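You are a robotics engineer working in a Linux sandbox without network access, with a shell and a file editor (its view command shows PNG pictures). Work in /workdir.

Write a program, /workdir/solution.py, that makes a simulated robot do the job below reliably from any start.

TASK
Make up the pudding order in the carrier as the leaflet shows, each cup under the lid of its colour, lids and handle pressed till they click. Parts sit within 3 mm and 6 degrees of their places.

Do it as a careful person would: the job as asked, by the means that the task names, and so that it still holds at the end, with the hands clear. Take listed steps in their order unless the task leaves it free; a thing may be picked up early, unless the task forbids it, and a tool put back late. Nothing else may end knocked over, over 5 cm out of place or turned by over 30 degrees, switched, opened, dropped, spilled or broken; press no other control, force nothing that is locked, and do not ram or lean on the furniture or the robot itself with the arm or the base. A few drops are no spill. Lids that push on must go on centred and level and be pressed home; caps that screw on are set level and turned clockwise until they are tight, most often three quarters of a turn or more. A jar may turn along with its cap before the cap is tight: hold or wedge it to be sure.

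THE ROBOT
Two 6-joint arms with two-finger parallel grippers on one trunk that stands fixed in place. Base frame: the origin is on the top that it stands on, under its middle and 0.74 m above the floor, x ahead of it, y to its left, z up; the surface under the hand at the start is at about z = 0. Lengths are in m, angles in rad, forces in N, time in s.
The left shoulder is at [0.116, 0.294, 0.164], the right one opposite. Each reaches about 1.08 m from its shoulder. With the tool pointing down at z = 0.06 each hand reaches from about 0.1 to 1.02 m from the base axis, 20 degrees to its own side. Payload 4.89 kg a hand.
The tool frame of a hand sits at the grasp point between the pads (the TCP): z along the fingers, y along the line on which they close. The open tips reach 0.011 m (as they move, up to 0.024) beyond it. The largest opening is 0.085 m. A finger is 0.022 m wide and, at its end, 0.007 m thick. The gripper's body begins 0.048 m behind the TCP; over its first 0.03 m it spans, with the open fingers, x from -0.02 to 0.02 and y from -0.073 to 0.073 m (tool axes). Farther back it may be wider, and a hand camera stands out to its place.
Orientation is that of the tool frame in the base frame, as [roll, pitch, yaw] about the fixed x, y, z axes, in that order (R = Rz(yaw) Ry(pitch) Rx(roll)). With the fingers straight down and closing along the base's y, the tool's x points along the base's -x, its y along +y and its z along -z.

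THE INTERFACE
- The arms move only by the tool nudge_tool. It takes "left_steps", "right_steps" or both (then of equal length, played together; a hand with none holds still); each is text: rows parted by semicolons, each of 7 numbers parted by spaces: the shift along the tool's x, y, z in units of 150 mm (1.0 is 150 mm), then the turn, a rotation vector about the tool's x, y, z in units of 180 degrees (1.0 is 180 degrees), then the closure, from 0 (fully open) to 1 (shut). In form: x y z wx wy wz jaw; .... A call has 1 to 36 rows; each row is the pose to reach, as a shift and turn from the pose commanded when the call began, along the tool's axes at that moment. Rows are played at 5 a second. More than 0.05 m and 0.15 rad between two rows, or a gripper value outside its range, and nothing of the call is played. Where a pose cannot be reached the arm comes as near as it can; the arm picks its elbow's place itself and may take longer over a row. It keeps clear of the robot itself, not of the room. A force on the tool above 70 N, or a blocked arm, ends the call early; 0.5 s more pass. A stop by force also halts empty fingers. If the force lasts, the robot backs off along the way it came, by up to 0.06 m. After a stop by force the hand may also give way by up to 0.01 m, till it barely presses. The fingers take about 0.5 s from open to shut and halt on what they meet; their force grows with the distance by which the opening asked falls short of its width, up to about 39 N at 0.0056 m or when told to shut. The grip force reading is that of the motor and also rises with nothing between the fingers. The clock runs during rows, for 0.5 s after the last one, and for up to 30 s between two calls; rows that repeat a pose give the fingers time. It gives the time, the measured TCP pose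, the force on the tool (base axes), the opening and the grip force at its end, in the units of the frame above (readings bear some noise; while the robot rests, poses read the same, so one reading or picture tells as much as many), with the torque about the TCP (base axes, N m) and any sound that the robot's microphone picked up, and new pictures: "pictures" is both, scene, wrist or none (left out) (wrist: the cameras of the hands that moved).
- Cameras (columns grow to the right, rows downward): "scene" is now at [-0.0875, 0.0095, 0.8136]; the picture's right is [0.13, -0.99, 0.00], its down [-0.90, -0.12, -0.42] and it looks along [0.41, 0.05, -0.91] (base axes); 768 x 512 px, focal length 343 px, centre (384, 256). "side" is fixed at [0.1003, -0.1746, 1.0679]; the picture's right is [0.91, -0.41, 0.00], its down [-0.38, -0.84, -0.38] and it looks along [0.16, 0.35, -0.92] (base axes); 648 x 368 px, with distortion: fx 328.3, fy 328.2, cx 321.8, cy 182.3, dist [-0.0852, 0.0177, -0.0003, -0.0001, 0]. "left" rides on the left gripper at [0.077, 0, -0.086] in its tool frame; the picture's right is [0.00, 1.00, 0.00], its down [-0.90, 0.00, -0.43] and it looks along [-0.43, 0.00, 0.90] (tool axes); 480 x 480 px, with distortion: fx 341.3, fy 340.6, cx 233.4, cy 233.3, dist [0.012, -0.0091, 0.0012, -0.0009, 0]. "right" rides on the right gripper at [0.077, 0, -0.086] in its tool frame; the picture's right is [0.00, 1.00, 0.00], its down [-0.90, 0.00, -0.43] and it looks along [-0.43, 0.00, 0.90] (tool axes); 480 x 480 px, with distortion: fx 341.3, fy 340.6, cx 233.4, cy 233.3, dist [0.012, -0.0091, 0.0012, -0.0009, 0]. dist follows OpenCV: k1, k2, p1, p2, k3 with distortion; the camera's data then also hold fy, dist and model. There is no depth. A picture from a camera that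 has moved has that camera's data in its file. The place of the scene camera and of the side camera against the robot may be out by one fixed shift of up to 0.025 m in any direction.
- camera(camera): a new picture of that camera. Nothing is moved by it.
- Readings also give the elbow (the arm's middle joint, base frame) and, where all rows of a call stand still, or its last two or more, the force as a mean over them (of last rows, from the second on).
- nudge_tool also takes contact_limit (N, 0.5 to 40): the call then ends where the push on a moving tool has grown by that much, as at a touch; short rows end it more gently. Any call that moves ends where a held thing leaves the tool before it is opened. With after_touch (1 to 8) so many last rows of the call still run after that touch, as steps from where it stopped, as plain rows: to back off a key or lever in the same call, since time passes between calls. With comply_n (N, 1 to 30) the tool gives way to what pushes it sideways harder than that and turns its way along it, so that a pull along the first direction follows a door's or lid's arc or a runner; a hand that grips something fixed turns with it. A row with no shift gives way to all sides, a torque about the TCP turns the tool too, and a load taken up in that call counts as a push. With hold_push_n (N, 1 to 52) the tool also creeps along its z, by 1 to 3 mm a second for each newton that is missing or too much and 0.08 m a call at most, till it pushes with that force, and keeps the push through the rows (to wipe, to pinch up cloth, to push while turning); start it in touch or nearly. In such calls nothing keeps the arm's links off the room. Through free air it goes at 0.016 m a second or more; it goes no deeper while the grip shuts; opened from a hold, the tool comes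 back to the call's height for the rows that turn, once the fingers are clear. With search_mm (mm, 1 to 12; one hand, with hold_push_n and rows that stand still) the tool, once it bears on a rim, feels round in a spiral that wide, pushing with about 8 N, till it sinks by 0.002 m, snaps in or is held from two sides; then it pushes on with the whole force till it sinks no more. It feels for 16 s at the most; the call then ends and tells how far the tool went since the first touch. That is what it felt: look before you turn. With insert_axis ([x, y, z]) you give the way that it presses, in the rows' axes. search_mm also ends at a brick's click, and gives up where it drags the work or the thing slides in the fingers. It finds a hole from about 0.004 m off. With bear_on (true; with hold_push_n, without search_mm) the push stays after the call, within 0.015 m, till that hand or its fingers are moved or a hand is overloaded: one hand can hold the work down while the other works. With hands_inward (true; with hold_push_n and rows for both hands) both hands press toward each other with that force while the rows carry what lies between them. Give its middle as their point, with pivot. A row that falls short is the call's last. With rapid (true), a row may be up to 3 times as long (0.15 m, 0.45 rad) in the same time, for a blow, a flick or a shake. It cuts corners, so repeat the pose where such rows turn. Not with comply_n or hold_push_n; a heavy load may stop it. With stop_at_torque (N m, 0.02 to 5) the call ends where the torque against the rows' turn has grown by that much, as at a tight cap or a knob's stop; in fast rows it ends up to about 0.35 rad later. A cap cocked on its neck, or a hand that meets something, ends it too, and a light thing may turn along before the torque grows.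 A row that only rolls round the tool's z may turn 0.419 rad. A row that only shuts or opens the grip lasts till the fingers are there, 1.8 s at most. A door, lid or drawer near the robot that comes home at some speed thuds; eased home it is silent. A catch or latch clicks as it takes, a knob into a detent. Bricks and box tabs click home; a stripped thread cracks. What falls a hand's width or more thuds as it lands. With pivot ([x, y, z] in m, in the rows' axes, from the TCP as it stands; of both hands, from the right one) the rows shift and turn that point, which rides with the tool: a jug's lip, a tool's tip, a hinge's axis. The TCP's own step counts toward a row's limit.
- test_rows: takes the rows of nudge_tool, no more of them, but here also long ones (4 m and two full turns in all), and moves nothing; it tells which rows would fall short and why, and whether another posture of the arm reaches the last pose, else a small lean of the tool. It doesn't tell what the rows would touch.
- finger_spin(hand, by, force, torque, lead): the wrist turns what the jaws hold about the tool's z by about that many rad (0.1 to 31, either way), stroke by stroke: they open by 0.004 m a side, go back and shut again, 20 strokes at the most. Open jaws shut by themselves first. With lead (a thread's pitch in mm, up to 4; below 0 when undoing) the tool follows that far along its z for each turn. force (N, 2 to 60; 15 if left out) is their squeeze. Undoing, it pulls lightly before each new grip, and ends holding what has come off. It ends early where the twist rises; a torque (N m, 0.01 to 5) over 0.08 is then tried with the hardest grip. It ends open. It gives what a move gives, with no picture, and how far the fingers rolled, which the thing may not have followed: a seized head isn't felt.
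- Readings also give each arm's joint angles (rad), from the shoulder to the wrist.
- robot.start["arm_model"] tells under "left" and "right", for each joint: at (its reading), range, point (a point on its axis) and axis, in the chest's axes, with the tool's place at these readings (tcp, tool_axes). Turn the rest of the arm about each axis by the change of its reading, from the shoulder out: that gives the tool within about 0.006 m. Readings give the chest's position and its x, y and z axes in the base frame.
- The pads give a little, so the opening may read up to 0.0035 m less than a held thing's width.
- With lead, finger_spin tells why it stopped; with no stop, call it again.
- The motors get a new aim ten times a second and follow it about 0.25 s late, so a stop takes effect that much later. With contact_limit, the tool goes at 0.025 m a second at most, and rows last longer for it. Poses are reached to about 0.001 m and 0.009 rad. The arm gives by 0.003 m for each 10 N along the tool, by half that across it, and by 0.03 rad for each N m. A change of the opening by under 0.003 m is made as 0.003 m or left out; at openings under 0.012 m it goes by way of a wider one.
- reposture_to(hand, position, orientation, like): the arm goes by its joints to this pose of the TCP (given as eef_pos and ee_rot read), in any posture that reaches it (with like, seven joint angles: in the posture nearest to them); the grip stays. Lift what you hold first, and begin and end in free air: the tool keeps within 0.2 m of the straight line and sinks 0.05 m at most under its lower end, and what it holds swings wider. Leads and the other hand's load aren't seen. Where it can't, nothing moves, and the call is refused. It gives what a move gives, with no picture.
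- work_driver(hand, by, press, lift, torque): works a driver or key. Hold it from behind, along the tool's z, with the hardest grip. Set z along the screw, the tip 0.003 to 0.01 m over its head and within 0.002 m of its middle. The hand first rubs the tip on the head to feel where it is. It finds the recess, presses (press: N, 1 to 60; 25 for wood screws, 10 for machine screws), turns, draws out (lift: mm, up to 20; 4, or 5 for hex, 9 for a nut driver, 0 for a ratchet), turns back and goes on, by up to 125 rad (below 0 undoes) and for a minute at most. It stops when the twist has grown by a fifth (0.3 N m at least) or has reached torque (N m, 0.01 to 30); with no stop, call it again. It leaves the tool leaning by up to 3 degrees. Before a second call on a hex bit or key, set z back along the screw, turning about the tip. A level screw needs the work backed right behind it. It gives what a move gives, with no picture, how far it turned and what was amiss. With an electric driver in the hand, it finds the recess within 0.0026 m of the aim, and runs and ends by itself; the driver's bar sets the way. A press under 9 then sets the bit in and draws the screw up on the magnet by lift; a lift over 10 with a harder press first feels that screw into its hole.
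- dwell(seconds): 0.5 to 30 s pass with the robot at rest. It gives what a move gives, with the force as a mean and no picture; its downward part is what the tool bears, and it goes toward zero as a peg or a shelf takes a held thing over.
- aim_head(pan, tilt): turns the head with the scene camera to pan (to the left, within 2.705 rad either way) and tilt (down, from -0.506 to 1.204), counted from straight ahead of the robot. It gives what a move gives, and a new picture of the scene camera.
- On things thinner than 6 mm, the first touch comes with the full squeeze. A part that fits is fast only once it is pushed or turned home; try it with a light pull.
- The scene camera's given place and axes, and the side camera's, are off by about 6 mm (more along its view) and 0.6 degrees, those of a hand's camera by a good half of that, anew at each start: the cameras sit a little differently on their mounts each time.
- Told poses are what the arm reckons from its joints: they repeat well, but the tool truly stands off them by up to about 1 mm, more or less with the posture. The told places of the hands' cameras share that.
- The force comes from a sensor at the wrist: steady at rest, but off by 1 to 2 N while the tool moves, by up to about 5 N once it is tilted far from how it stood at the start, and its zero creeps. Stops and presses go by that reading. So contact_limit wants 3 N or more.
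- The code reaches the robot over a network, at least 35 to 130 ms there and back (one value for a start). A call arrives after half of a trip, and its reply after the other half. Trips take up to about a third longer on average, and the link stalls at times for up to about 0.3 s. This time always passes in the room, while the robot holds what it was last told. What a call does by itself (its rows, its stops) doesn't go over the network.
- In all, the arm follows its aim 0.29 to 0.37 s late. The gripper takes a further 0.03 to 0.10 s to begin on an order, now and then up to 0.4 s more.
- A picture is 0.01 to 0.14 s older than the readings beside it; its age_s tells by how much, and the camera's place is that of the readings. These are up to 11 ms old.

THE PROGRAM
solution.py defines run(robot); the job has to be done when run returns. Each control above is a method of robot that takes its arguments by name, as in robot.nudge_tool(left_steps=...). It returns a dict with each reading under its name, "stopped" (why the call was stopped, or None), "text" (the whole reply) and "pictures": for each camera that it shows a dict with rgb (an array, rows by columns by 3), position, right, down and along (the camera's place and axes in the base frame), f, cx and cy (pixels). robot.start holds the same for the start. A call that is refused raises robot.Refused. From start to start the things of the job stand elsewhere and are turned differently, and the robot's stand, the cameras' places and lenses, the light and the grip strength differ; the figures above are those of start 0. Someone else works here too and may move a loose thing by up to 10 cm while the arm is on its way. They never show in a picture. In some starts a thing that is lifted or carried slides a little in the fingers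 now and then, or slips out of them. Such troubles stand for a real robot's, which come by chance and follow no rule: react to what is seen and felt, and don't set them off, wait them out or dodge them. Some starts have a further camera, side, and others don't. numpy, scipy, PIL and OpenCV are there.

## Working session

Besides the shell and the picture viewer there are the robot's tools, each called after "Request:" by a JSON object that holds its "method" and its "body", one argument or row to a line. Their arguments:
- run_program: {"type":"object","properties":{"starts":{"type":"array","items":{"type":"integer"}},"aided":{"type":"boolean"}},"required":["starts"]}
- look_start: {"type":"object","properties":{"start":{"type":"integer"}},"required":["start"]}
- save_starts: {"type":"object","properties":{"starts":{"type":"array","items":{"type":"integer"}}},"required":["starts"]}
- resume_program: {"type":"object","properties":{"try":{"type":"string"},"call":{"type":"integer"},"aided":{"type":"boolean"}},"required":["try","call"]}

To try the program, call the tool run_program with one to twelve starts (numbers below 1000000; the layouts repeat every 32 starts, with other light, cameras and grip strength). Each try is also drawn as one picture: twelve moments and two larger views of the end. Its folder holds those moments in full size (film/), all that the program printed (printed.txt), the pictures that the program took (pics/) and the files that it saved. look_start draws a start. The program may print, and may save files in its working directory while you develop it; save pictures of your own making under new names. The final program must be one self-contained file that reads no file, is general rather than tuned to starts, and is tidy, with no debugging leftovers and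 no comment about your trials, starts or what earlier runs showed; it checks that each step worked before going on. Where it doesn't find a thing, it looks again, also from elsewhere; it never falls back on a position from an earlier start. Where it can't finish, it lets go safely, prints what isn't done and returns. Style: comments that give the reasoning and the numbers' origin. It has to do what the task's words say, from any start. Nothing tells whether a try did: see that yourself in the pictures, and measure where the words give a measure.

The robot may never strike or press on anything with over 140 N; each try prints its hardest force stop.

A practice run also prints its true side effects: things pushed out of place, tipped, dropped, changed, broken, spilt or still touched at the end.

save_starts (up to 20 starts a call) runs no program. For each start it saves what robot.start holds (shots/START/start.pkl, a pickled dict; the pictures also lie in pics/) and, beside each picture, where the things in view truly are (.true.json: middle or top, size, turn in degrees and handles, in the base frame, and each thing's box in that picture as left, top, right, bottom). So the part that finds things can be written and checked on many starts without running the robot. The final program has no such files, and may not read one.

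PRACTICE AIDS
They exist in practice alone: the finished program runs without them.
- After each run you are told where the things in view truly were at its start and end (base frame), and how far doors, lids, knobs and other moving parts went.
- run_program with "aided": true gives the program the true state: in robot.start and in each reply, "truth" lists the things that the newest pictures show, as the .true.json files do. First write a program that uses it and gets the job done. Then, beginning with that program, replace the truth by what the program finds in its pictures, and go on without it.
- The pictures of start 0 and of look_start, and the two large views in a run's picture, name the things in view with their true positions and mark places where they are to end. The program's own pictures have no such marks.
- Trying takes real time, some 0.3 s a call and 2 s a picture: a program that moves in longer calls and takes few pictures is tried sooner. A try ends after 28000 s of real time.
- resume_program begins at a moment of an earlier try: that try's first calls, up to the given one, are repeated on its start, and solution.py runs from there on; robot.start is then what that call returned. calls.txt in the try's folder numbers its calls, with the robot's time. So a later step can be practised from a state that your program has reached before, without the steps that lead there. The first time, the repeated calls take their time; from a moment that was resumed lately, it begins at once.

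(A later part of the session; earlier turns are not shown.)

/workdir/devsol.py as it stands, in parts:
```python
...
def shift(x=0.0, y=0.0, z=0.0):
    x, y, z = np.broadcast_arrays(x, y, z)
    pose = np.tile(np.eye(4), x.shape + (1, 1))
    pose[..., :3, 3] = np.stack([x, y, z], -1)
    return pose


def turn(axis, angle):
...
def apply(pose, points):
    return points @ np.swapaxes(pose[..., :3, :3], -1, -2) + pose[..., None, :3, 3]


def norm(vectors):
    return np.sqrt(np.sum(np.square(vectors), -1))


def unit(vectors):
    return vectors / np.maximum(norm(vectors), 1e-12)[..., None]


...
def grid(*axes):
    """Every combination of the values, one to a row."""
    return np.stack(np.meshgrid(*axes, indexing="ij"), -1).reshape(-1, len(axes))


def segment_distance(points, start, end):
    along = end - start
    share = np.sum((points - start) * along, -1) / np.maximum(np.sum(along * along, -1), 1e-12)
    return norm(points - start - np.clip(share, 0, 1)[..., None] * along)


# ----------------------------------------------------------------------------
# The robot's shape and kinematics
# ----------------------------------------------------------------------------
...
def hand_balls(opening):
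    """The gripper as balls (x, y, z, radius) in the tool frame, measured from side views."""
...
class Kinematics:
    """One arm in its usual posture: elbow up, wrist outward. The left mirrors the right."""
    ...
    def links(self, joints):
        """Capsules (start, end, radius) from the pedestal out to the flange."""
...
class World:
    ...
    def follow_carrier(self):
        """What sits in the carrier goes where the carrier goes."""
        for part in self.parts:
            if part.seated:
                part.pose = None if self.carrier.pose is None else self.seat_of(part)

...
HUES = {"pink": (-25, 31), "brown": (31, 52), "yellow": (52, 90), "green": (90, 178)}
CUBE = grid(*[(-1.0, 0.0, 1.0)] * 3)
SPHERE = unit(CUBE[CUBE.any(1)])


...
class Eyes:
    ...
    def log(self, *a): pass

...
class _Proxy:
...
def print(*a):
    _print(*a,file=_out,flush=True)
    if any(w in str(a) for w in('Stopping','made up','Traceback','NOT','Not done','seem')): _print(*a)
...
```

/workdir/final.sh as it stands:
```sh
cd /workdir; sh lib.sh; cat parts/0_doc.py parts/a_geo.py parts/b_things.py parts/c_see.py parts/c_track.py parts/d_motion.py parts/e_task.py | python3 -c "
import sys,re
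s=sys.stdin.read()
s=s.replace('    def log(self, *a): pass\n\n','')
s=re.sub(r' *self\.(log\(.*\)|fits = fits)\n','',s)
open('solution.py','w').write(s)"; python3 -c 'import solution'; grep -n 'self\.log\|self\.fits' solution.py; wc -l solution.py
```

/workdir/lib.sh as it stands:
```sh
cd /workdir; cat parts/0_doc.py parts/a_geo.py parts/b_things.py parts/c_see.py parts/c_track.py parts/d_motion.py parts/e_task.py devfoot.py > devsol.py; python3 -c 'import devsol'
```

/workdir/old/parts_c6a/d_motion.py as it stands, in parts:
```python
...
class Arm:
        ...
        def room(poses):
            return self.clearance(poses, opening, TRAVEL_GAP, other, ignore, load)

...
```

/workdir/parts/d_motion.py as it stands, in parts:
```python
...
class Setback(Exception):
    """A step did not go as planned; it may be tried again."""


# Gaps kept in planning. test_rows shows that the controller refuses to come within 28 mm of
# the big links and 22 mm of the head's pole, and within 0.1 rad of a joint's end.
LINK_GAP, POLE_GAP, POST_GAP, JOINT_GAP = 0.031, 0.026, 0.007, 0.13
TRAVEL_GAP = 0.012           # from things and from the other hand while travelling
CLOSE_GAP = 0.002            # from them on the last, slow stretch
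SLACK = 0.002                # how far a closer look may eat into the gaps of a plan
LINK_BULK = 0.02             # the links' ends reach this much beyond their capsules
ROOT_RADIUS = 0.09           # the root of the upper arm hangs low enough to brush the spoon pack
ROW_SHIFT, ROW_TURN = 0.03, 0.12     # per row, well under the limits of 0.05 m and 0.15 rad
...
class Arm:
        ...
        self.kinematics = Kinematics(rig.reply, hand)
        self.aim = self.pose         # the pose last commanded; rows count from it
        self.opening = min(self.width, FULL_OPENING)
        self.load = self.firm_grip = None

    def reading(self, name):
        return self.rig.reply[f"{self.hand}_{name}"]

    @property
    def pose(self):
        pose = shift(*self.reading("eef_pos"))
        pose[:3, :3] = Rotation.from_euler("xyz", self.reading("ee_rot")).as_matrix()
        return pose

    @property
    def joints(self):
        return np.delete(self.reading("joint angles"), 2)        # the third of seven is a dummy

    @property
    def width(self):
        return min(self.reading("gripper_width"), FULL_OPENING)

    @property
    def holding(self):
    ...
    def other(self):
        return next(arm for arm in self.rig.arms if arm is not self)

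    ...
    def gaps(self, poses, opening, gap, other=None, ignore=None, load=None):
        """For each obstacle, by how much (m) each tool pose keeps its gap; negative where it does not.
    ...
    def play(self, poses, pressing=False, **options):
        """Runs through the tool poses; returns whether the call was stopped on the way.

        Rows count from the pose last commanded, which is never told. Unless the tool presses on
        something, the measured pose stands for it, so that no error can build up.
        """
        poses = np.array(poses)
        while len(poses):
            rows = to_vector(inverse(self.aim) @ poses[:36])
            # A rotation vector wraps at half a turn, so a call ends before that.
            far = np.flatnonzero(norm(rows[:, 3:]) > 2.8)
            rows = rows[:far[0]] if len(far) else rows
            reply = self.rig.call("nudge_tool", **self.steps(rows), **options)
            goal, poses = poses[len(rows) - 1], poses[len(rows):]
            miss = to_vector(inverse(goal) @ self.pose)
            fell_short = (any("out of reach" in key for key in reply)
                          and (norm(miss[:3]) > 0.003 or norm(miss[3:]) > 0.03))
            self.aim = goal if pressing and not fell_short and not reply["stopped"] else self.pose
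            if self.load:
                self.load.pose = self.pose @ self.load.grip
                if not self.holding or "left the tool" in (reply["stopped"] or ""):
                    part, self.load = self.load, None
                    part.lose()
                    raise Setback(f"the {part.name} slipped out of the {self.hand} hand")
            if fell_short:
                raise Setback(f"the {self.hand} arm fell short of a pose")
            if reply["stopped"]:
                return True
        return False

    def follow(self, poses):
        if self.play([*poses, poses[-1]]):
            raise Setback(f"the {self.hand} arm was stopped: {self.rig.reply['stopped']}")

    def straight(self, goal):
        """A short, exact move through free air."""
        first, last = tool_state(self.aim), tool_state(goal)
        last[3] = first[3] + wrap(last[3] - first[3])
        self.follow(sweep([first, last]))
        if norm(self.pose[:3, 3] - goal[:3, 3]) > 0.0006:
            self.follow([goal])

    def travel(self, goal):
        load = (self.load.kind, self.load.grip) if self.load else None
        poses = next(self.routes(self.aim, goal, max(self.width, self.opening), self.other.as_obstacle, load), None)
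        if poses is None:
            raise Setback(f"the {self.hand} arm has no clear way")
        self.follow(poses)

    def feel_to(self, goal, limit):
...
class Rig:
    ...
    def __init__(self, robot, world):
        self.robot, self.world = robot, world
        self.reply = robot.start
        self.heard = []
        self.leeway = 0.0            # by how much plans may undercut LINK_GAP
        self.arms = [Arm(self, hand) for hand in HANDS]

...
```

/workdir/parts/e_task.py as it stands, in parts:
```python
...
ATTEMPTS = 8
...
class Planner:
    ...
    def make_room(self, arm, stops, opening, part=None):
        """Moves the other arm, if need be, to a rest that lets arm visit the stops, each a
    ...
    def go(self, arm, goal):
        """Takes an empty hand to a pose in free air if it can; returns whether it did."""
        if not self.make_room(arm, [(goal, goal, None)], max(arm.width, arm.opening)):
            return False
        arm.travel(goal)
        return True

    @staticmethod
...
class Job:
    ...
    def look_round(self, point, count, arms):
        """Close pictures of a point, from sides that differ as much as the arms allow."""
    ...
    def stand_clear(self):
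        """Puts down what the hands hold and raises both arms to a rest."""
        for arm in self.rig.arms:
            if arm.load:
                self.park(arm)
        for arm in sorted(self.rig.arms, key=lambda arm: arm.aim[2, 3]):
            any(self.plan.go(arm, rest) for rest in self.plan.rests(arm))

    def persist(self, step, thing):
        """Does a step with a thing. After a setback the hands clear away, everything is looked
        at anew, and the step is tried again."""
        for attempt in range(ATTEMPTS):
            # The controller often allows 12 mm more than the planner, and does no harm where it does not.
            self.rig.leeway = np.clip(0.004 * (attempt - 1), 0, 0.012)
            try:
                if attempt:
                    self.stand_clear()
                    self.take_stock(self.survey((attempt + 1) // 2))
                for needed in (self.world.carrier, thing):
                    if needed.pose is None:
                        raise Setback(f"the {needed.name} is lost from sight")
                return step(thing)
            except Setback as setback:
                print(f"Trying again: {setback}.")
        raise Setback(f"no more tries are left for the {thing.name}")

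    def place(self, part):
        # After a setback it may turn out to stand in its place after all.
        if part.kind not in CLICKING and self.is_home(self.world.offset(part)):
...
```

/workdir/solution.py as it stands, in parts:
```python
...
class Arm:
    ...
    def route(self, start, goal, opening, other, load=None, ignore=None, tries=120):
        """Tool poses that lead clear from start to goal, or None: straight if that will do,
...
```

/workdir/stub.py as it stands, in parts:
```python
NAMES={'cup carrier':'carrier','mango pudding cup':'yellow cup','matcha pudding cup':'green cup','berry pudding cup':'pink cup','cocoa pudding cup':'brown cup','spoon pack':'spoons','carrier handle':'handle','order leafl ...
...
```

```bash
cd /workdir && cp old/solution_final_c7b.py solution.py; cat runs/025_start246/notes.txt | cut -c1-420 | head -50
```

```text
{'stopped': None, 'text': 'left hand would fall short: row 1, 2, 3, 4, 5, 6, 7, 8, 9, 10, 11, 12, 13, 14, 15, 16, 17, 18, 19, 20, 21, 22, 23, 24, 25 (row 1: the arm would meet the other arm; short by 0.005 m and 0.017 rad; another posture of the arm reaches the last pose)', 'left hand would fall short': 'row 1, 2, 3, 4, 5, 6, 7, 8, 9, 10, 11, 12, 13, 14, 15, 16, 17, 18, 19, 20, 21, 22, 23, 24, 25 (row 1: the arm woul
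0 0 25 rot 2.63 gap [0.0027 0.0039 0.0079 0.0127 0.0247] left hand would fall short: row 1, 2, 3, 4, 5, 6, 7, 8, 9, 10, 11, 12, 13, 14, 15, 16, 17, 18, 19, 20, 21, 22, 23, 24, 25 (row 1: the arm would meet the other arm; short 
0 1 27 rot 2.63 gap [0.0018 0.0003 0.0026 0.0051 0.0153] left hand would fall short: row 1, 2, 3, 4, 5, 6, 7, 8, 9, 10, 11, 12, 13, 14, 15, 16, 17, 18, 19, 20, 21, 22, 23, 24, 25, 26, 27 (row 1: the arm would meet the other arm
0 2 32 rot 2.63 gap [0.0027 0.0044 0.0121 0.021  0.0375] left hand would fall short: row 1, 2, 3, 4, 5, 6, 7, 8, 9, 10, 11, 12, 13, 14, 15, 16, 17, 18, 19, 20, 21, 22, 23, 24, 25, 26, 27, 28, 29, 30, 31, 32 (row 1: the arm woul
0 3 27 rot 2.63 gap [0.0025 0.0036 0.0044 0.0113 0.0274] left hand would fall short: row 1, 2, 3, 4, 5, 6, 7, 8, 9, 10, 11, 12, 13, 14, 15, 16, 17, 18, 19, 20, 21, 22, 23, 24, 25, 26, 27 (row 1: the arm would meet the other arm
0 4 32 rot 2.63 gap [0.0037 0.008  0.0147 0.0248 0.0424] left hand would fall short: row 1, 2, 3, 4, 5, 6, 7, 8, 9, 10, 11, 12, 13, 14, 15, 16, 17, 18, 19, 20, 21, 22, 23, 24, 25, 26, 27, 28, 29, 30, 31, 32 (row 1: the arm woul
0 5 36 rot 2.63 gap [0.0053 0.0138 0.0233 0.035  0.0521] left hand would fall short: row 1, 2, 3, 4, 5, 6, 7, 8, 9, 10, 11, 12, 13, 14, 15, 16, 17, 18, 19, 20, 21, 22, 23, 24, 25, 26, 27, 28, 29, 30, 31, 32, 33, 34, 35, 36 (row
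0 6 31 rot 2.63 gap [0.0032 0.006  0.0097 0.0166 0.0308] left hand would fall short: row 1, 2, 3, 4, 5, 6, 7, 8, 9, 10, 11, 12, 13, 14, 15, 16, 17, 18, 19, 20, 21, 22, 23, 24, 25, 26, 27, 28, 29, 30, 31 (row 1: the arm would me
0 7 37 rot 2.7 gap [0.0063 0.0174 0.0288 0.0412 0.0576] every row is in reach
1 0 22 rot 2.29 gap [ 0.0025  0.0026 -0.0005  0.0024  0.0143] left hand would fall short: row 1, 2, 3, 4, 5, 6, 7, 8, 9, 10, 11, 12, 13, 14, 15, 16, 17, 18, 19, 20, 21, 22 (row 1: the arm would meet the other arm; short by 0.007 m a
1 1 29 rot 2.29 gap [0.0029 0.0048 0.0064 0.0139 0.0303] left hand would fall short: row 1, 2, 3, 4, 5, 6, 7, 8, 9, 10, 11, 12, 13, 14, 15, 16, 17, 18, 19, 20, 21, 22, 23, 24, 25, 26, 27, 28, 29 (row 1: the arm would meet the o
1 2 26 rot 2.29 gap [ 0.0027  0.0031 -0.0016  0.0008  0.012 ] left hand would fall short: row 1, 2, 3, 4, 5, 6, 7, 8, 9, 10, 11, 12, 13, 14, 15, 16, 17, 18, 19, 20, 21, 22, 23, 24, 25, 26 (row 1: the arm would meet the other arm; sh
1 3 30 rot 2.29 gap [0.0037 0.0073 0.0078 0.0147 0.0296] left hand would fall short: row 1, 2, 3, 4, 5, 6, 7, 8, 9, 10, 11, 12, 13, 14, 15, 16, 17, 18, 19, 20, 21, 22, 23, 24, 25, 26, 27, 28, 29, 30 (row 1: the arm would meet t
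1 4 34 rot 2.29 gap [0.0058 0.015  0.0218 0.0322 0.0478] every row is in reach
1 5 28 rot 2.29 gap [0.0036 0.0069 0.0062 0.012  0.0256] left hand would fall short: row 1, 2, 3, 4, 5, 6, 7, 8, 9, 10, 11, 12, 13, 14, 15, 16, 17, 18, 19, 20, 21, 22, 23, 24, 25, 26, 27, 28 (row 1: the arm would meet the other
1 6 35 rot 2.37 gap [0.0064 0.0176 0.029  0.0414 0.0578] every row is in reach
1 7 29 rot 2.29 gap [0.0035 0.0064 0.0065 0.0105 0.0217] left hand would fall short: row 1, 2, 3, 4, 5, 6, 7, 8, 9, 10, 11, 12, 13, 14, 15, 16, 17, 18, 19, 20, 21, 22, 23, 24, 25, 26, 27, 28, 29 (row 1: the arm would meet the o
2 0 31 rot 3.1 gap [0.0047 0.0119 0.0265 0.0436 0.0631] left hand would fall short: row 1, 2, 3, 4, 5, 6, 7, 8, 28 (row 1: the arm would meet the other arm; short by 0.003 m and 0.017 rad; another posture of the arm reaches th
2 1 38 rot 3.1 gap [ 0.0025  0.001  -0.0005 -0.001   0.0008] left hand would fall short: row 2, 3, 4, 5, 6, 7, 8, 9, 10, 11, 12, 13, 14, 15, 16, 17, 30 (row 2: the arm would meet the other arm; short by 0.014 m and 0.0 rad; another
2 2 45 rot 3.09 gap [ 0.0025  0.001  -0.0005 -0.001  -0.0015] left hand would fall short: row 2, 3, 4, 5, 6, 7, 8, 9, 10, 11, 12, 13, 14, 15, 16, 17, 18, 19, 20, 21, 22, 23, 24, 25, 26, 27, 31 (row 2: the arm would meet the other ar
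2 3 36 rot 3.13 gap [0.0031 0.0061 0.017  0.0347 0.0534] left hand would fall short: row 1, 2, 3, 4, 5, 6, 7, 8, 9, 10, 11, 12, 13, 14, 15, 16, 17, 18, 19, 20, 21, 22, 23, 24, 25, 26, 27, 33 (row 1: the arm would meet the other
2 4 41 rot 3.09 gap [0.0033 0.0077 0.021  0.0417 0.0636] left hand would fall short: row 1, 2, 3, 4, 5, 6, 7, 8, 9, 10, 11, 12, 13, 14, 15, 16, 17, 18, 19, 20, 21, 22, 23, 33 (row 1: the arm would meet the other arm; short by 0
2 5 35 rot 3.1 gap [0.0035 0.0082 0.0218 0.0374 0.0586] left hand would fall short: row 1, 2, 3, 4, 5, 6, 7, 8, 9, 10, 11, 12, 13, 14, 15, 16, 17, 18, 19, 20, 21, 22, 23, 24, 25, 32 (row 1: the arm would meet the other arm; sh
2 6 40 rot 3.13 gap [0.0049 0.0131 0.0294 0.0484 0.07  ] left hand would fall short: row 1, 2, 3, 4, 5, 6, 32 (row 1: the arm would meet the other arm; short by 0.004 m and 0.017 rad; another posture of the arm reaches the last
2 7 43 rot 3.11 gap [0.0043 0.0106 0.0245 0.0405 0.0589] left hand would fall short: row 1, 2, 3, 4, 5, 6, 7, 8, 9, 10, 11, 12, 13, 14, 15, 16, 17, 18, 19, 20, 21, 22, 23, 24, 25, 26, 27, 28, 29, 34, 35, 36 (row 1: the arm woul
3 0 52 rot 3.08 gap [0.0024 0.0018 0.0039 0.01   0.0199] left hand would fall short: row 1, 2, 3, 4, 5, 6, 7, 8, 9, 10, 11, 12, 13, 14, 15, 16, 17, 18, 19, 20, 21, 22, 23, 24, 25, 26, 27, 28, 29, 30, 31, 32, 33, 34, 35, 36 (row
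3 1 55 rot 3.04 gap [ 0.0015 -0.0014 -0.0013  0.0039  0.0143] left hand would fall short: row 1, 2, 3, 4, 5, 6, 7, 8, 9, 10, 11, 12, 13, 14, 15, 16, 17, 18, 19, 20, 21, 22, 23, 24, 25, 26, 27, 28, 29, 30, 31, 32, 33, 34, 35, 36 (row
3 2 56 rot 3.07 gap [ 0.0017 -0.0002  0.0028  0.0122  0.0276] left hand would fall short: row 1, 2, 3, 4, 5, 6, 7, 8, 9, 10, 11, 12, 13, 14, 15, 16, 17, 18, 19, 20, 21, 22, 23, 24, 25, 26, 27, 28, 29, 30, 31, 32, 33, 34, 35, 36 (row
3 3 54 rot 3.11 gap [ 0.0017 -0.0005  0.0013  0.0087  0.0214] left hand would fall short: row 1, 2, 3, 4, 5, 6, 7, 8, 9, 10, 11, 12, 13, 14, 15, 16, 17, 18, 19, 20, 21, 22, 23, 24, 25, 26, 27, 28, 29, 30, 31, 32, 33, 34, 35, 36 (row
3 4 57 rot 3.11 gap [0.0026 0.0027 0.0066 0.0148 0.0274] left hand would fall short: row 1, 2, 3, 4, 5, 6, 7, 8, 9, 10, 11, 12, 13, 14, 15, 16, 17, 18, 19, 20, 21, 22, 23, 24, 25, 26, 27, 28, 29, 30, 31, 32, 33, 34, 35, 36 (row
3 5 60 rot 3.11 gap [0.0024 0.0026 0.0082 0.0199 0.0348] left hand would fall short: row 1, 2, 3, 4, 5, 6, 7, 8, 9, 10, 11, 12, 13, 14, 15, 16, 17, 18, 19, 20, 21, 22, 23, 24, 25, 26, 27, 28, 29, 30, 31, 32, 33, 34, 35, 36 (row
3 6 54 rot 3.07 gap [ 0.0015 -0.0001  0.0049  0.018   0.033 ] left hand would fall short: row 1, 2, 3, 4, 5, 6, 7, 8, 9, 10, 11, 12, 13, 14, 15, 16, 17, 18, 19, 20, 21, 22, 23, 24, 25, 26, 27, 28, 29, 30, 31, 32, 33, 34, 35, 36 (row
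3 7 64 rot 3.13 gap [0.0059 0.0159 0.0268 0.0384 0.054 ] left hand would fall short: row 21, 22, 23, 24, 25, 26, 27, 28, 29, 30, 31, 32, 33, 34, 35, 36 (row 21: joint 6 at its end (1 is at the shoulder); short by 0.012 m and 2.
4 0 29 rot 1.03 gap [0.0076 0.0228 0.0459 0.0659 0.0891] every row is in reach
4 1 36 rot 1.03 gap [ 0.0025  0.001  -0.0005 -0.001   0.0037] left hand would fall short: row 2, 3, 4, 5, 6 (row 2: the arm would meet the other arm; short by 0.014 m and 0.0 rad; another posture of the arm reaches the last pose)
4 2 45 rot 1.03 gap [ 0.0025  0.001  -0.0005 -0.001   0.0007] left hand would fall short: row 2, 3, 4, 5, 6, 7, 8, 9, 10, 11, 12, 13, 14, 15, 16, 17 (row 2: the arm would meet the other arm; short by 0.014 m and 0.0 rad; another pos
4 3 34 rot 1.03 gap [0.0057 0.0164 0.0352 0.0541 0.0755] every row is in reach
4 4 38 rot 1.03 gap [0.0055 0.0154 0.0334 0.0537 0.0746] every row is in reach
4 5 42 rot 1.03 gap [ 0.0012 -0.0018 -0.0003  0.0014  0.0089] left hand would fall short: row 1, 2, 3, 4, 5, 6, 7, 8, 9, 10, 11, 12, 13, 14, 15, 16 (row 1: the arm would meet the other arm; short by 0.006 m and 0.017 rad; another po
4 6 34 rot 1.03 gap [0.006  0.0171 0.0356 0.0525 0.0735] every row is in reach
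4 7 40 rot 1.03 gap [0.0073 0.022  0.0447 0.0651 0.088 ] every row is in reach
```

```bash
cd /workdir && cp parts/b_things.py /tmp/b.py && cp old/parts_c7/d_motion.py old/parts_c7/e_task.py parts/ && sh final.sh && cmp solution.py old/solution_final_c7b.py && python3 - <<'E'
p='parts/d_motion.py';s=open(p).read()
def rep(a,b):
    global s
    assert s.count(a)==1,a
    s=s.replace(a,b)
rep('''    """A step did not go as planned; it may be tried again."""

''','''    """A step did not go as planned; it may be tried again."""


class Blocked(Setback):
    """An arm cannot go where it was meant to. It has touched nothing."""

''')
rep('''SLACK = 0.002                # how far a closer look may eat into the gaps of a plan
''','''SLACK = 0.002                # how far a closer look may eat into the gaps of a plan
LEEWAY = 0.012               # the controller's model of the links differs from this one by up to so much
''')
rep('''    @property
    def as_obstacle(self):
        return self.pose, self.width
''','''    @property
    def as_obstacle(self):
        return self.pose, self.width

    @property
    def carried(self):
        return (self.load.kind, self.load.grip) if self.load else None
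''')
rep('''            if fell_short:
                raise Setback(f"the {self.hand} arm fell short of a pose")
''','''            if fell_short:
                self.rig.leeway = max(self.rig.leeway - LEEWAY / 2, -LEEWAY)
                raise Blocked(f"the {self.hand} arm fell short of a pose")
''')
rep('''        load = (self.load.kind, self.load.grip) if self.load else None
        poses = self.route(self.aim, goal, max(self.width, self.opening), self.other.as_obstacle, load)
        if poses is None:
            raise Setback(f"the {self.hand} arm has no clear way")
        self.follow(poses)
''','''        poses = self.route(self.aim, goal, max(self.width, self.opening), self.other.as_obstacle, self.carried)
        if poses is None:
            raise Blocked(f"the {self.hand} arm has no clear way")
        try:
            self.follow(poses)
        except Blocked:
            self.step_aside()
            raise

    def step_aside(self):
        """Shifts the hand by 4 cm to where the arm has the most room. Right beside the robot's
        other parts, the controller refuses every move that does not lead straight away from them."""
        stages = [shift(*distance * SPHERE.T) @ self.aim for distance in (0, 0.02, 0.04)]
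        here, halfway, there = (self.gaps(poses, max(self.width, self.opening), TRAVEL_GAP, self.other.as_obstacle,
                                          load=self.carried) for poses in stages)
        harmless = np.all(np.minimum(halfway, there) > np.minimum(here, 0) - SLACK, 0)
        crowding = np.exp(-there / TRAVEL_GAP).sum(0)
        for index in sorted(np.flatnonzero(harmless), key=lambda index: crowding[index])[:4]:
            with contextlib.suppress(Blocked):
                self.straight(stages[-1][index])
                return
''')
rep('''# by how much plans may undercut LINK_GAP''','''# by how much plans may undercut LINK_GAP; each refusal lessens it''')
open(p,'w').write(s)
p='parts/e_task.py';s=open(p).read()
rep('''        if not self.make_room(arm, [(goal, goal, None)], max(arm.width, arm.opening)):
            return False
        arm.travel(goal)
        return True
''','''        with contextlib.suppress(Blocked):
            if self.make_room(arm, [(goal, goal, None)], max(arm.width, arm.opening)):
                arm.travel(goal)
                return True
        return False
''')
rep('''        for attempt in range(ATTEMPTS):
            # The controller often allows 12 mm more than the planner, and does no harm where it does not.
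            self.rig.leeway = np.clip(0.004 * (attempt - 1), 0, 0.012)
            try:
''','''        self.rig.leeway = 0.0
        for attempt in range(ATTEMPTS):
            try:
''')
rep('''                print(f"Trying again: {setback}.")
''','''                print(f"Trying again: {setback}.")
                # The controller often allows more than the planner, and does no harm where it does not.
                if not isinstance(setback, Blocked):
                    self.rig.leeway = LEEWAY * min(attempt / 3, 1)
''')
open(p,'w').write(s)
# the directions are plain geometry
p='parts/c_see.py';s=open(p).read()
a='''CUBE = grid(*[(-1.0, 0.0, 1.0)] * 3)
SPHERE = unit(CUBE[CUBE.any(1)])
'''
rep(a,'');open(p,'w').write(s)
p='parts/a_geo.py';s=open(p).read()
rep('''    return norm(points - start - np.clip(share, 0, 1)[..., None] * along)

''','''    return norm(points - start - np.clip(share, 0, 1)[..., None] * along)


# A step back, none or a step on along each axis, and the 26 directions of those.
'''+a+'\n')
open(p,'w').write(s)
E
sh lib.sh; cat > e5.py <<'E'

def run(robot):
    p=_Proxy(robot);j=Job(p)
    w=j.world;w.carrier.pose=shift(.276,-.059)@turn('z',np.radians(-169))
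    for q in w.parts: q.seated=True
    w.follow_carrier();w.leaflet.pose=shift(.618,.022)@turn('z',np.radians(-88))
    j.stand_clear();print([a.pose[:3,3] for a in j.rig.arms],j.rig.leeway,p.n)
    for k in range(2):
        j.rig.leeway=.012*k
        v=j.look_round(w.carrier.place+(0,0,.04),8,j.rig.arms);print(len(v),j.rig.leeway,p.n)
        j.stand_clear();print([a.pose[:3,3] for a in j.rig.arms],j.rig.leeway,p.n)
E
cat devsol.py e5.py > solution.py
```

```text
1893 solution.py
```

Request:
{"method": "resume_program", "body": {
  "try": "023_start246",
  "call": 370
}}

```text
start 246: the program ran to its end; ended at 878 s after 55 calls; force stops 0; side effects: none; picture: runs/026_start246/film.png
truly, at the start (base frame, m): cup carrier middle [0.275, -0.059, 0.015], turned -169.0 degrees; mango pudding cup middle [0.346, 0.114, 0.03], turned 164.0 degrees; matcha pudding cup middle [0.317, 0.457, 0.03], turned -131.0 degrees; berry pudding cup middle [0.043, 0.227, 0.03], turned -67.0 degrees; cocoa pudding cup middle [0.401, 0.232, 0.03], turned -139.0 degrees; spoon pack middle [0.261, 0.328, 0.044], turned -73.0 degrees; yellow pudding lid middle [0.254, -0.269, 0.008], turned -90.0 degrees; green pudding lid middle [0.459, 0.076, 0.008], turned -86.0 degrees; pink pudding lid middle [0.443, -0.169, 0.008], turned 18.0 degrees; brown pudding lid middle [0.423, -0.319, 0.008], turned -48.0 degrees; carrier handle middle [0.233, -0.407, 0.011], turned 65.0 degrees; order leaflet middle [0.618, 0.022, 0.133], turned -88.0 degrees; handle holder middle [0.31, -0.365, 0.01], turned 90.0 degrees
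truly, at the end (base frame, m): cup carrier middle [0.276, -0.059, 0.015], turned -169.0 degrees; mango pudding cup middle [0.33, -0.095, 0.034], turned 144.0 degrees; matcha pudding cup middle [0.24, -0.114, 0.034], turned 92.0 degrees; berry pudding cup middle [0.312, -0.004, 0.034], turned -91.0 degrees; spoon pack middle [0.26, 0.015, 0.048], turned -169.0 degrees; yellow pudding lid middle [0.33, -0.095, 0.068], turned -76.0 degrees; green pudding lid middle [0.24, -0.114, 0.068], turned 106.0 degrees; pink pudding lid middle [0.312, -0.004, 0.068], turned 60.0 degrees; brown pudding lid middle [0.221, -0.022, 0.068], turned 90.0 degrees; carrier handle middle [0.276, -0.059, 0.064], turned -168.0 degrees
```

```bash
cd /workdir && cp old/solution_final_c7b.py solution.py; cat runs/026_start246/notes.txt | cut -c1-220 | head -30; cat fall.sh fuzz.sh
```

```text
   [call 0 t 717.1 heard None | None ['row 2 (row 2: the arm would meet the other arm; short by 0.008 m and 0.0 rad)'] ]
   [call 1 t 718.0 heard None | None ['row 1 (row 1: the arm would meet the other arm; short by 0.003 m and 0.017 rad)'] ]
[array([0.2441, 0.8199, 0.4214]), array([ 0.4488, -0.6279,  0.4205])] -0.006 6
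   [call 11 t 756.0 heard None | None ['row 13 (row 13: the arm would meet the other arm; short by 0.032 m and 0.105 rad)'] ]
8 -0.006 30
[array([0.4486, 0.6279, 0.4192]), array([ 0.4468, -0.6277,  0.4225])] -0.006 32
8 0.012 53
[array([0.4486, 0.6271, 0.4203]), array([ 0.4473, -0.6284,  0.4194])] 0.012 55
cd /workdir; export OMP_NUM_THREADS=1; (timeout 570 python3 fake2.py $(seq 0 15) > /tmp/f1.txt 2>&1 &  timeout 570 python3 fake2.py $(seq 16 31) > /tmp/f2.txt 2>&1; wait); cat /tmp/f1.txt /tmp/f2.txt
cd /workdir; export OMP_NUM_THREADS=1; (timeout 3000 python3 fuzz.py $1 $2 2 > /tmp/z1.txt 2>&1 &  timeout 3000 python3 fuzz.py $(($1+1)) $2 2 > /tmp/z2.txt 2>&1; wait); cat /tmp/z1.txt /tmp/z2.txt | sort -n > /tmp/z.txt; awk '{k=$3" "$4" "$5;n[k]++;if($2!="ok")f[k]++} END{for(k in n)print k,n[k],"fail",f[k]+0}' /tmp/z.txt | sort; grep -v "ok.*\[\]$\|ok.*\['PARK [a-z ]*'\]$" /tmp/z.txt | cut -c1-200
```

```bash
cd /workdir && cat > t18.py <<'E'
import pickle,glob,numpy as np,devsol as S
np.set_printoptions(precision=3,suppress=True,linewidth=200)
st=pickle.load(open(sorted(glob.glob('shots/*/start.pkl'))[0],'rb'))
K={h:S.Kinematics(st,h) for h in S.HANDS}
for f in sorted(glob.glob('runs/01[2-9]*/log.pkl')+glob.glob('runs/02*/log.pkl')):
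    for e in pickle.load(open(f,'rb')):
        for k,v in e.items():
            if 'out of reach' in k:
                h=k.split()[0];o=[x for x in S.HANDS if x!=h][0]
                a,b=(K[x].links(np.delete(e[x+'_joint angles'],2)) for x in (h,o))
                D=np.array([[S.segment_distance(np.linspace(s,e1,30),s2,e2).min()-r-r2 for s2,e2,r2 in b] for s,e1,r in a])
                T=S.shift(*e[h+'_eef_pos']);T[:3,:3]=S.Rotation.from_euler('xyz',e[h+'_ee_rot']).as_matrix()
                hb=S.hand_balls(min(e[h+'_gripper_width'],.085));c=S.apply(T,hb[:,:3])
                H=np.array([(S.segment_distance(c,s2,e2)-hb[:,3]).min()-r2 for s2,e2,r2 in b])
                print(f[5:17],e['call'][0],h,'links',np.unravel_index(D.argmin(),D.shape)[0],np.unravel_index(D.argmin(),D.shape)[1],D.min().round(3),'hand',H.argmin(),H.min().round(3),v[-62:])
E
python3 t18.py 2>&1 | cut -c1-170
```

```text
012_start67/ 298 left links 4 8 0.02 hand 8 0.149 he arm would meet the other arm; short by 0.016 m and 0.0 rad)
013_start84/ 441 left links 8 4 0.089 hand 4 0.05 he arm would meet the other arm; short by 0.006 m and 0.0 rad)
014_start105 237 right links 8 1 0.075 hand 1 0.021 he arm would meet the other arm; short by 0.004 m and 0.0 rad)
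015_start137 318 right links 8 2 0.066 hand 0 0.033 arm would meet the robot's body; short by 0.004 m and 0.0 rad)
015_start137 396 right links 8 2 0.065 hand 0 0.033 arm would meet the robot's body; short by 0.005 m and 0.0 rad)
015_start142 309 left links 8 1 0.049 hand 0 0.033 arm would meet the robot's body; short by 0.004 m and 0.0 rad)
018_start148 655 right links 4 8 0.044 hand 8 0.135 he arm would meet the other arm; short by 0.015 m and 0.0 rad)
020_start218 349 right links 8 3 0.029 hand 3 0.067 e arm would meet the other arm; short by 0.021 m and 0.07 rad)
```

```bash
cd /workdir && sh fall.sh | cut -c1-150 | tail -45
```

```text
0 cpu 9 ['LEAN spoons left 0.4']
1 cpu 9 ['LEAN brown cup left 0.4', 'LEAN spoons left 0.8']
2 cpu 9 []
3 cpu 9 []
4 cpu 10 []
5 cpu 35 []
6 cpu 13 []
7 cpu 10 []
8 cpu 10 []
9 cpu 33 []
10 cpu 9 []
11 cpu 9 []
12 cpu 9 []
13 cpu 11 []
14 cpu 13 []
15 cpu 9 ['LEAN yellow cup right 0.4', 'LEAN green lid right 0.5']
16 cpu 8 []
17 cpu 9 []
18 cpu 9 []
19 cpu 8 []
20 cpu 9 []
21 cpu 9 []
22 cpu 9 ['LEAN handle right 0.6']
23 cpu 9 []
24 cpu 9 []
25 cpu 9 []
26 cpu 10 []
27 cpu 10 []
28 cpu 10 []
29 cpu 9 []
30 cpu 10 []
31 cpu 9 []
```

```bash
cd /workdir && sh lib.sh && (cat devsol.py; echo; echo 'LINK_GAP=0.019') > solution.py && python3 -c 'import solution'
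```

```text
(no output)
```

Request:
{"method": "run_program", "body": {
  "starts": [246,256,261,265,271],
  "aided": true
}}

```text
start 246: the program ran to its end; ended at 738 s after 367 calls; force stops 0; side effects: none; picture: runs/027_start246/film.png
truly, at the start (base frame, m): cup carrier middle [0.275, -0.059, 0.015], turned -169.0 degrees; mango pudding cup middle [0.346, 0.114, 0.03], turned 164.0 degrees; matcha pudding cup middle [0.317, 0.457, 0.03], turned -131.0 degrees; berry pudding cup middle [0.043, 0.227, 0.03], turned -67.0 degrees; cocoa pudding cup middle [0.401, 0.232, 0.03], turned -139.0 degrees; spoon pack middle [0.261, 0.328, 0.044], turned -73.0 degrees; yellow pudding lid middle [0.254, -0.269, 0.008], turned -90.0 degrees; green pudding lid middle [0.459, 0.076, 0.008], turned -86.0 degrees; pink pudding lid middle [0.443, -0.169, 0.008], turned 18.0 degrees; brown pudding lid middle [0.423, -0.319, 0.008], turned -48.0 degrees; carrier handle middle [0.233, -0.407, 0.011], turned 65.0 degrees; order leaflet middle [0.618, 0.022, 0.133], turned -88.0 degrees; handle holder middle [0.31, -0.365, 0.01], turned 90.0 degrees
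truly, at the end (base frame, m): cup carrier middle [0.275, -0.06, 0.015], turned -169.0 degrees; mango pudding cup middle [0.329, -0.096, 0.034], turned 142.0 degrees; matcha pudding cup middle [0.239, -0.115, 0.034], turned 94.0 degrees; berry pudding cup middle [0.311, -0.005, 0.034], turned -93.0 degrees; cocoa pudding cup middle [0.22, -0.024, 0.034], turned 19.0 degrees; spoon pack middle [0.26, 0.015, 0.048], turned 12.0 degrees; yellow pudding lid middle [0.329, -0.096, 0.068], turned -82.0 degrees; green pudding lid middle [0.239, -0.115, 0.068], turned -162.0 degrees; pink pudding lid middle [0.311, -0.005, 0.068], turned 60.0 degrees; brown pudding lid middle [0.22, -0.024, 0.068], turned 95.0 degrees; carrier handle middle [0.275, -0.06, 0.064], turned -168.0 degrees
The order is made up.

start 256: the program ran to its end; ended at 690 s after 345 calls; force stops 0; side effects: pu spoons broken; picture: runs/027_start256/film.png
truly, at the start (base frame, m): cup carrier middle [0.342, 0.109, 0.015], turned -101.0 degrees; mango pudding cup middle [0.227, 0.289, 0.03], turned -114.0 degrees; matcha pudding cup middle [0.21, 0.386, 0.03], turned -25.0 degrees; berry pudding cup middle [0.396, 0.391, 0.03], turned 23.0 degrees; cocoa pudding cup middle [0.416, 0.282, 0.03], turned -80.0 degrees; spoon pack middle [0.195, 0.496, 0.044], turned -105.0 degrees; yellow pudding lid middle [0.136, 0.049, 0.008], turned 157.0 degrees; green pudding lid middle [0.282, -0.085, 0.008], turned -108.0 degrees; pink pudding lid middle [0.166, -0.083, 0.008], turned -124.0 degrees; brown pudding lid middle [0.15, -0.288, 0.008], turned 41.0 degrees; carrier handle middle [0.413, -0.156, 0.011], turned 179.0 degrees; order leaflet middle [0.603, 0.113, 0.133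], turned -82.0 degrees
truly, at the end (base frame, m): cup carrier middle [0.342, 0.109, 0.015], turned -101.0 degrees; mango pudding cup middle [0.396, 0.146, 0.034], turned -146.0 degrees; matcha pudding cup middle [0.378, 0.055, 0.034], turned 165.0 degrees; berry pudding cup middle [0.304, 0.163, 0.034], turned 117.0 degrees; cocoa pudding cup middle [0.288, 0.072, 0.034], turned 143.0 degrees; spoon pack middle [0.265, 0.122, 0.048], turned 170.0 degrees; yellow pudding lid middle [0.396, 0.146, 0.068], turned -159.0 degrees; green pudding lid middle [0.378, 0.055, 0.068], turned -93.0 degrees; pink pudding lid middle [0.304, 0.163, 0.068], turned -64.0 degrees; brown pudding lid middle [0.288, 0.072, 0.068], turned -18.0 degrees; carrier handle middle [0.342, 0.109, 0.064], turned -101.0 degrees
The order is made up.

start 261: the program ran to its end; ended at 706 s after 355 calls; force stops 0; side effects: none; picture: runs/027_start261/film.png
truly, at the start (base frame, m): cup carrier middle [0.346, 0.126, 0.015], turned 170.0 degrees; matcha pudding cup middle [0.319, 0.317, 0.03], turned 162.0 degrees; berry pudding cup middle [0.423, 0.411, 0.03], turned 166.0 degrees; cocoa pudding cup middle [0.363, 0.556, 0.03], turned 96.0 degrees; spoon pack middle [0.442, 0.486, 0.044], turned -70.0 degrees; yellow pudding lid middle [0.145, -0.229, 0.008], turned 168.0 degrees; green pudding lid middle [0.281, -0.053, 0.008], turned -145.0 degrees; pink pudding lid middle [0.537, -0.171, 0.008], turned -88.0 degrees; brown pudding lid middle [0.091, 0.077, 0.008], turned -88.0 degrees; carrier handle middle [0.348, -0.284, 0.011], turned 155.0 degrees; order leaflet middle [0.643, 0.135, 0.133], turned -94.0 degrees; handle holder middle [0.31, -0.265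, 0.01], turned 90.0 degrees
truly, at the end (base frame, m): cup carrier middle [0.346, 0.128, 0.015], turned 170.0 degrees; mango pudding cup middle [0.383, 0.074, 0.034], turned 167.0 degrees; matcha pudding cup middle [0.294, 0.09, 0.034], turned -58.0 degrees; berry pudding cup middle [0.4, 0.165, 0.034], turned 157.0 degrees; cocoa pudding cup middle [0.31, 0.181, 0.034], turned 155.0 degrees; spoon pack middle [0.36, 0.204, 0.048], turned 170.0 degrees; yellow pudding lid middle [0.383, 0.074, 0.068], turned 180.0 degrees; green pudding lid middle [0.294, 0.09, 0.068], turned 129.0 degrees; pink pudding lid middle [0.4, 0.165, 0.068], turned -71.0 degrees; brown pudding lid middle [0.31, 0.181, 0.068], turned 101.0 degrees; carrier handle middle [0.346, 0.128, 0.064], turned 170.0 degrees
The order is made up.

start 265: the program ran to its end; ended at 807 s after 378 calls; force stops 0; side effects: none; picture: runs/027_start265/film.png
truly, at the start (base frame, m): cup carrier middle [0.216, 0.006, 0.015], turned -85.0 degrees; mango pudding cup middle [0.405, 0.471, 0.03], turned -84.0 degrees; matcha pudding cup middle [0.438, 0.383, 0.03], turned -4.0 degrees; berry pudding cup middle [0.384, 0.262, 0.03], turned 157.0 degrees; cocoa pudding cup middle [0.208, 0.181, 0.03], turned 70.0 degrees; spoon pack middle [0.187, 0.342, 0.044], turned -87.0 degrees; yellow pudding lid middle [0.385, -0.132, 0.008], turned 177.0 degrees; green pudding lid middle [0.176, -0.162, 0.008], turned -25.0 degrees; pink pudding lid middle [0.287, -0.168, 0.008], turned -170.0 degrees; brown pudding lid middle [0.476, -0.267, 0.008], turned -34.0 degrees; carrier handle middle [0.3, -0.462, 0.012], turned -10.0 degrees; order leaflet middle [0.619, 0.057, 0.133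], turned -91.0 degrees; handle holder middle [0.309, -0.378, 0.01], turned 119.0 degrees
truly, at the end (base frame, m): cup carrier middle [0.218, 0.007, 0.015], turned -85.0 degrees; mango pudding cup middle [0.26, 0.058, 0.034], turned -67.0 degrees; matcha pudding cup middle [0.268, -0.035, 0.034], turned -52.0 degrees; berry pudding cup middle [0.167, 0.049, 0.034], turned -47.0 degrees; cocoa pudding cup middle [0.176, -0.043, 0.034], turned -140.0 degrees; spoon pack middle [0.141, -0.001, 0.048], turned -85.0 degrees; yellow pudding lid middle [0.26, 0.058, 0.068], turned -162.0 degrees; green pudding lid middle [0.268, -0.035, 0.068], turned 3.0 degrees; pink pudding lid middle [0.167, 0.049, 0.068], turned -52.0 degrees; brown pudding lid middle [0.176, -0.043, 0.068], turned 175.0 degrees; carrier handle middle [0.218, 0.007, 0.064], turned -84.0 degrees
The order is made up.

start 271: the program ran to its end; ended at 621 s after 331 calls; force stops 0; side effects: none; picture: runs/027_start271/film.png
truly, at the start (base frame, m): cup carrier middle [0.286, 0.033, 0.015], turned 15.0 degrees; mango pudding cup middle [0.202, 0.44, 0.03], turned 20.0 degrees; matcha pudding cup middle [0.172, 0.282, 0.03], turned -174.0 degrees; berry pudding cup middle [0.26, 0.213, 0.03], turned -17.0 degrees; cocoa pudding cup middle [0.406, 0.329, 0.03], turned 158.0 degrees; spoon pack middle [0.333, 0.346, 0.044], turned -81.0 degrees; yellow pudding lid middle [0.439, -0.227, 0.008], turned 160.0 degrees; green pudding lid middle [0.111, 0.012, 0.008], turned 19.0 degrees; pink pudding lid middle [0.065, -0.17, 0.008], turned -107.0 degrees; brown pudding lid middle [0.286, -0.147, 0.008], turned 23.0 degrees; carrier handle middle [0.318, -0.437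, 0.011], turned -139.0 degrees; order leaflet middle [0.581, 0.06, 0.133], turned -86.0 degrees; handle holder middle [0.26, -0.365, 0.01], turned 90.0 degrees
truly, at the end (base frame, m): cup carrier middle [0.288, 0.033, 0.015], turned 15.0 degrees; mango pudding cup middle [0.231, 0.066, 0.034], turned 174.0 degrees; matcha pudding cup middle [0.319, 0.089, 0.034], turned 174.0 degrees; berry pudding cup middle [0.256, -0.025, 0.034], turned 175.0 degrees; cocoa pudding cup middle [0.344, 0.001, 0.034], turned 128.0 degrees; spoon pack middle [0.308, -0.041, 0.048], turned -164.0 degrees; yellow pudding lid middle [0.231, 0.066, 0.068], turned -63.0 degrees; green pudding lid middle [0.319, 0.089, 0.068], turned 1.0 degrees; pink pudding lid middle [0.256, -0.025, 0.068], turned -141.0 degrees; brown pudding lid middle [0.344, 0.001, 0.068], turned 45.0 degrees; carrier handle middle [0.288, 0.033, 0.064], turned -164.0 degrees
The order is made up.
```

```bash
cd /workdir && sh final.sh; for d in runs/027_*; do echo == $d; grep -h 'would meet\|its end\|Trying\|Stopping\|seem' $d/notes.txt | sed 's/heard None | None//' | cut -c1-140; done
```

```text
1925 solution.py
== runs/027_start246
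Trying again: the brown cup is not where it was.
   [call 156 t 336.7  ['row 25 (row 25: the arm would meet the other arm; short by 0.005 m and 0.052 rad)'] ]
Trying again: the left arm fell short of a pose.
   [call 174 t 383.1  ['row 20 (row 20: the arm would meet the other arm; short by 0.004 m and 0.0 rad)'] ]
Trying again: the left arm fell short of a pose.
== runs/027_start256
Trying again: the brown lid is not where it was.
== runs/027_start261
== runs/027_start265
Trying again: the handle slipped out of the left hand.
Trying again: the handle slipped out of the right hand.
== runs/027_start271
   [call 263 t 478.7  ['row 11 (row 11: the arm would meet the other arm; short by 0.004 m and 0.0 rad)'] ]
Trying again: the left arm fell short of a pose.
```

```bash
cd /workdir && cat jl.py; cat tr.py; python3 tr.py runs/027_start256 spoon 2>&1 | tail -25 | cut -c1-200
```

```text
from lg import *
L=load(sys.argv[1])
for e in L[int(sys.argv[2]):int(sys.argv[3])+1]:
    if 'left_eef_pos' in e:
        print(e['call'][0],e['call'][1][:3],round(e['time']),*[(h[0],np.array(e[h+'_eef_pos']).round(3).tolist(),np.delete(e[h+'_joint angles'],2)[:2].round(2).tolist()) for h in HANDS],e.get('heard') or '')
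from lg import *
L=load(sys.argv[1]);nm=sys.argv[2];last=None
for e in L:
    for t in e.get('truth',[]):
        if NAMES.get(t['name'])==nm:
            k=(tuple(np.round(t['centre'],3)),round(t['tilt']/5))
            b=e.get('belief',{}).get(nm,[None])[0]
            if k!=last: print(e['call'][0],e['call'][1],e.get('time'),t['centre'],t['yaw'],t['tilt'],None if b is None else b[:3,3])
            last=k
Traceback (most recent call last):
  File "/workdir/tr.py", line 2, in <module>
    L=load(sys.argv[1]);nm=sys.argv[2];last=None
  File "/workdir/lg.py", line 4, in load
    def load(r): return pickle.load(open(f'runs/{r}/log.pkl','rb'))
                                    ~~~~^^^^^^^^^^^^^^^^^^^^^^^^^^
FileNotFoundError: [Errno 2] No such file or directory: 'runs/runs/027_start256/log.pkl'
```

```bash
cd /workdir && python3 tr.py 027_start256 spoons 2>&1 | tail -25 | cut -c1-200; cat > sp.py <<'E'
from lg import *
L=load(sys.argv[1]);a,b=map(int,sys.argv[2:4])
for e in L[a:b+1]:
    if 'left_eef_pos' not in e and not e['pictures']: continue
    t=[t for t in e.get('truth',[]) if NAMES.get(t['name'])=='spoons'];B=e.get('belief',{}).get('spoons',[None])[0]
    h=sys.argv[4]
    print(e['call'][0],e['call'][1][:3],np.round(e.get(h+'_eef_pos',0),3),np.degrees(e.get(h+'_ee_rot',0)).round(),'w',e.get(h+'_gripper_width'),'g',e.get(h+'_grasp_force'),'F',e.get(h+'_force'),e.get('heard') or '',(t[0]['centre'],t[0]['yaw'],t[0]['tilt']) if t else '', '' if B is None else round(np.degrees(np.arctan2(B[1,0],B[0,0]))))
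E
```

```text
0 start 0.0 [0.195, 0.496, 0.044] -105.0 0 None
275 nudge_tool 541.5 [0.231, 0.486, 0.134] -105.0 0 None
276 nudge_tool 545.5 [0.265, 0.123, 0.135] 170.0 1 None
278 nudge_tool 547.5 [0.267, 0.123, 0.096] 170.0 0 None
279 nudge_tool 548.6 [0.266, 0.122, 0.096] 170.0 0 None
281 nudge_tool 550.3 [0.266, 0.123, 0.097] 170.0 1 None
283 nudge_tool 556.0 [0.266, 0.123, 0.049] 170.0 0 None
284 nudge_tool 557.4 [0.266, 0.123, 0.048] 170.0 0 None
323 nudge_tool 634.4 [0.265, 0.123, 0.048] 170.0 0 None
331 nudge_tool 646.2 [0.265, 0.122, 0.048] 170.0 0 None
```

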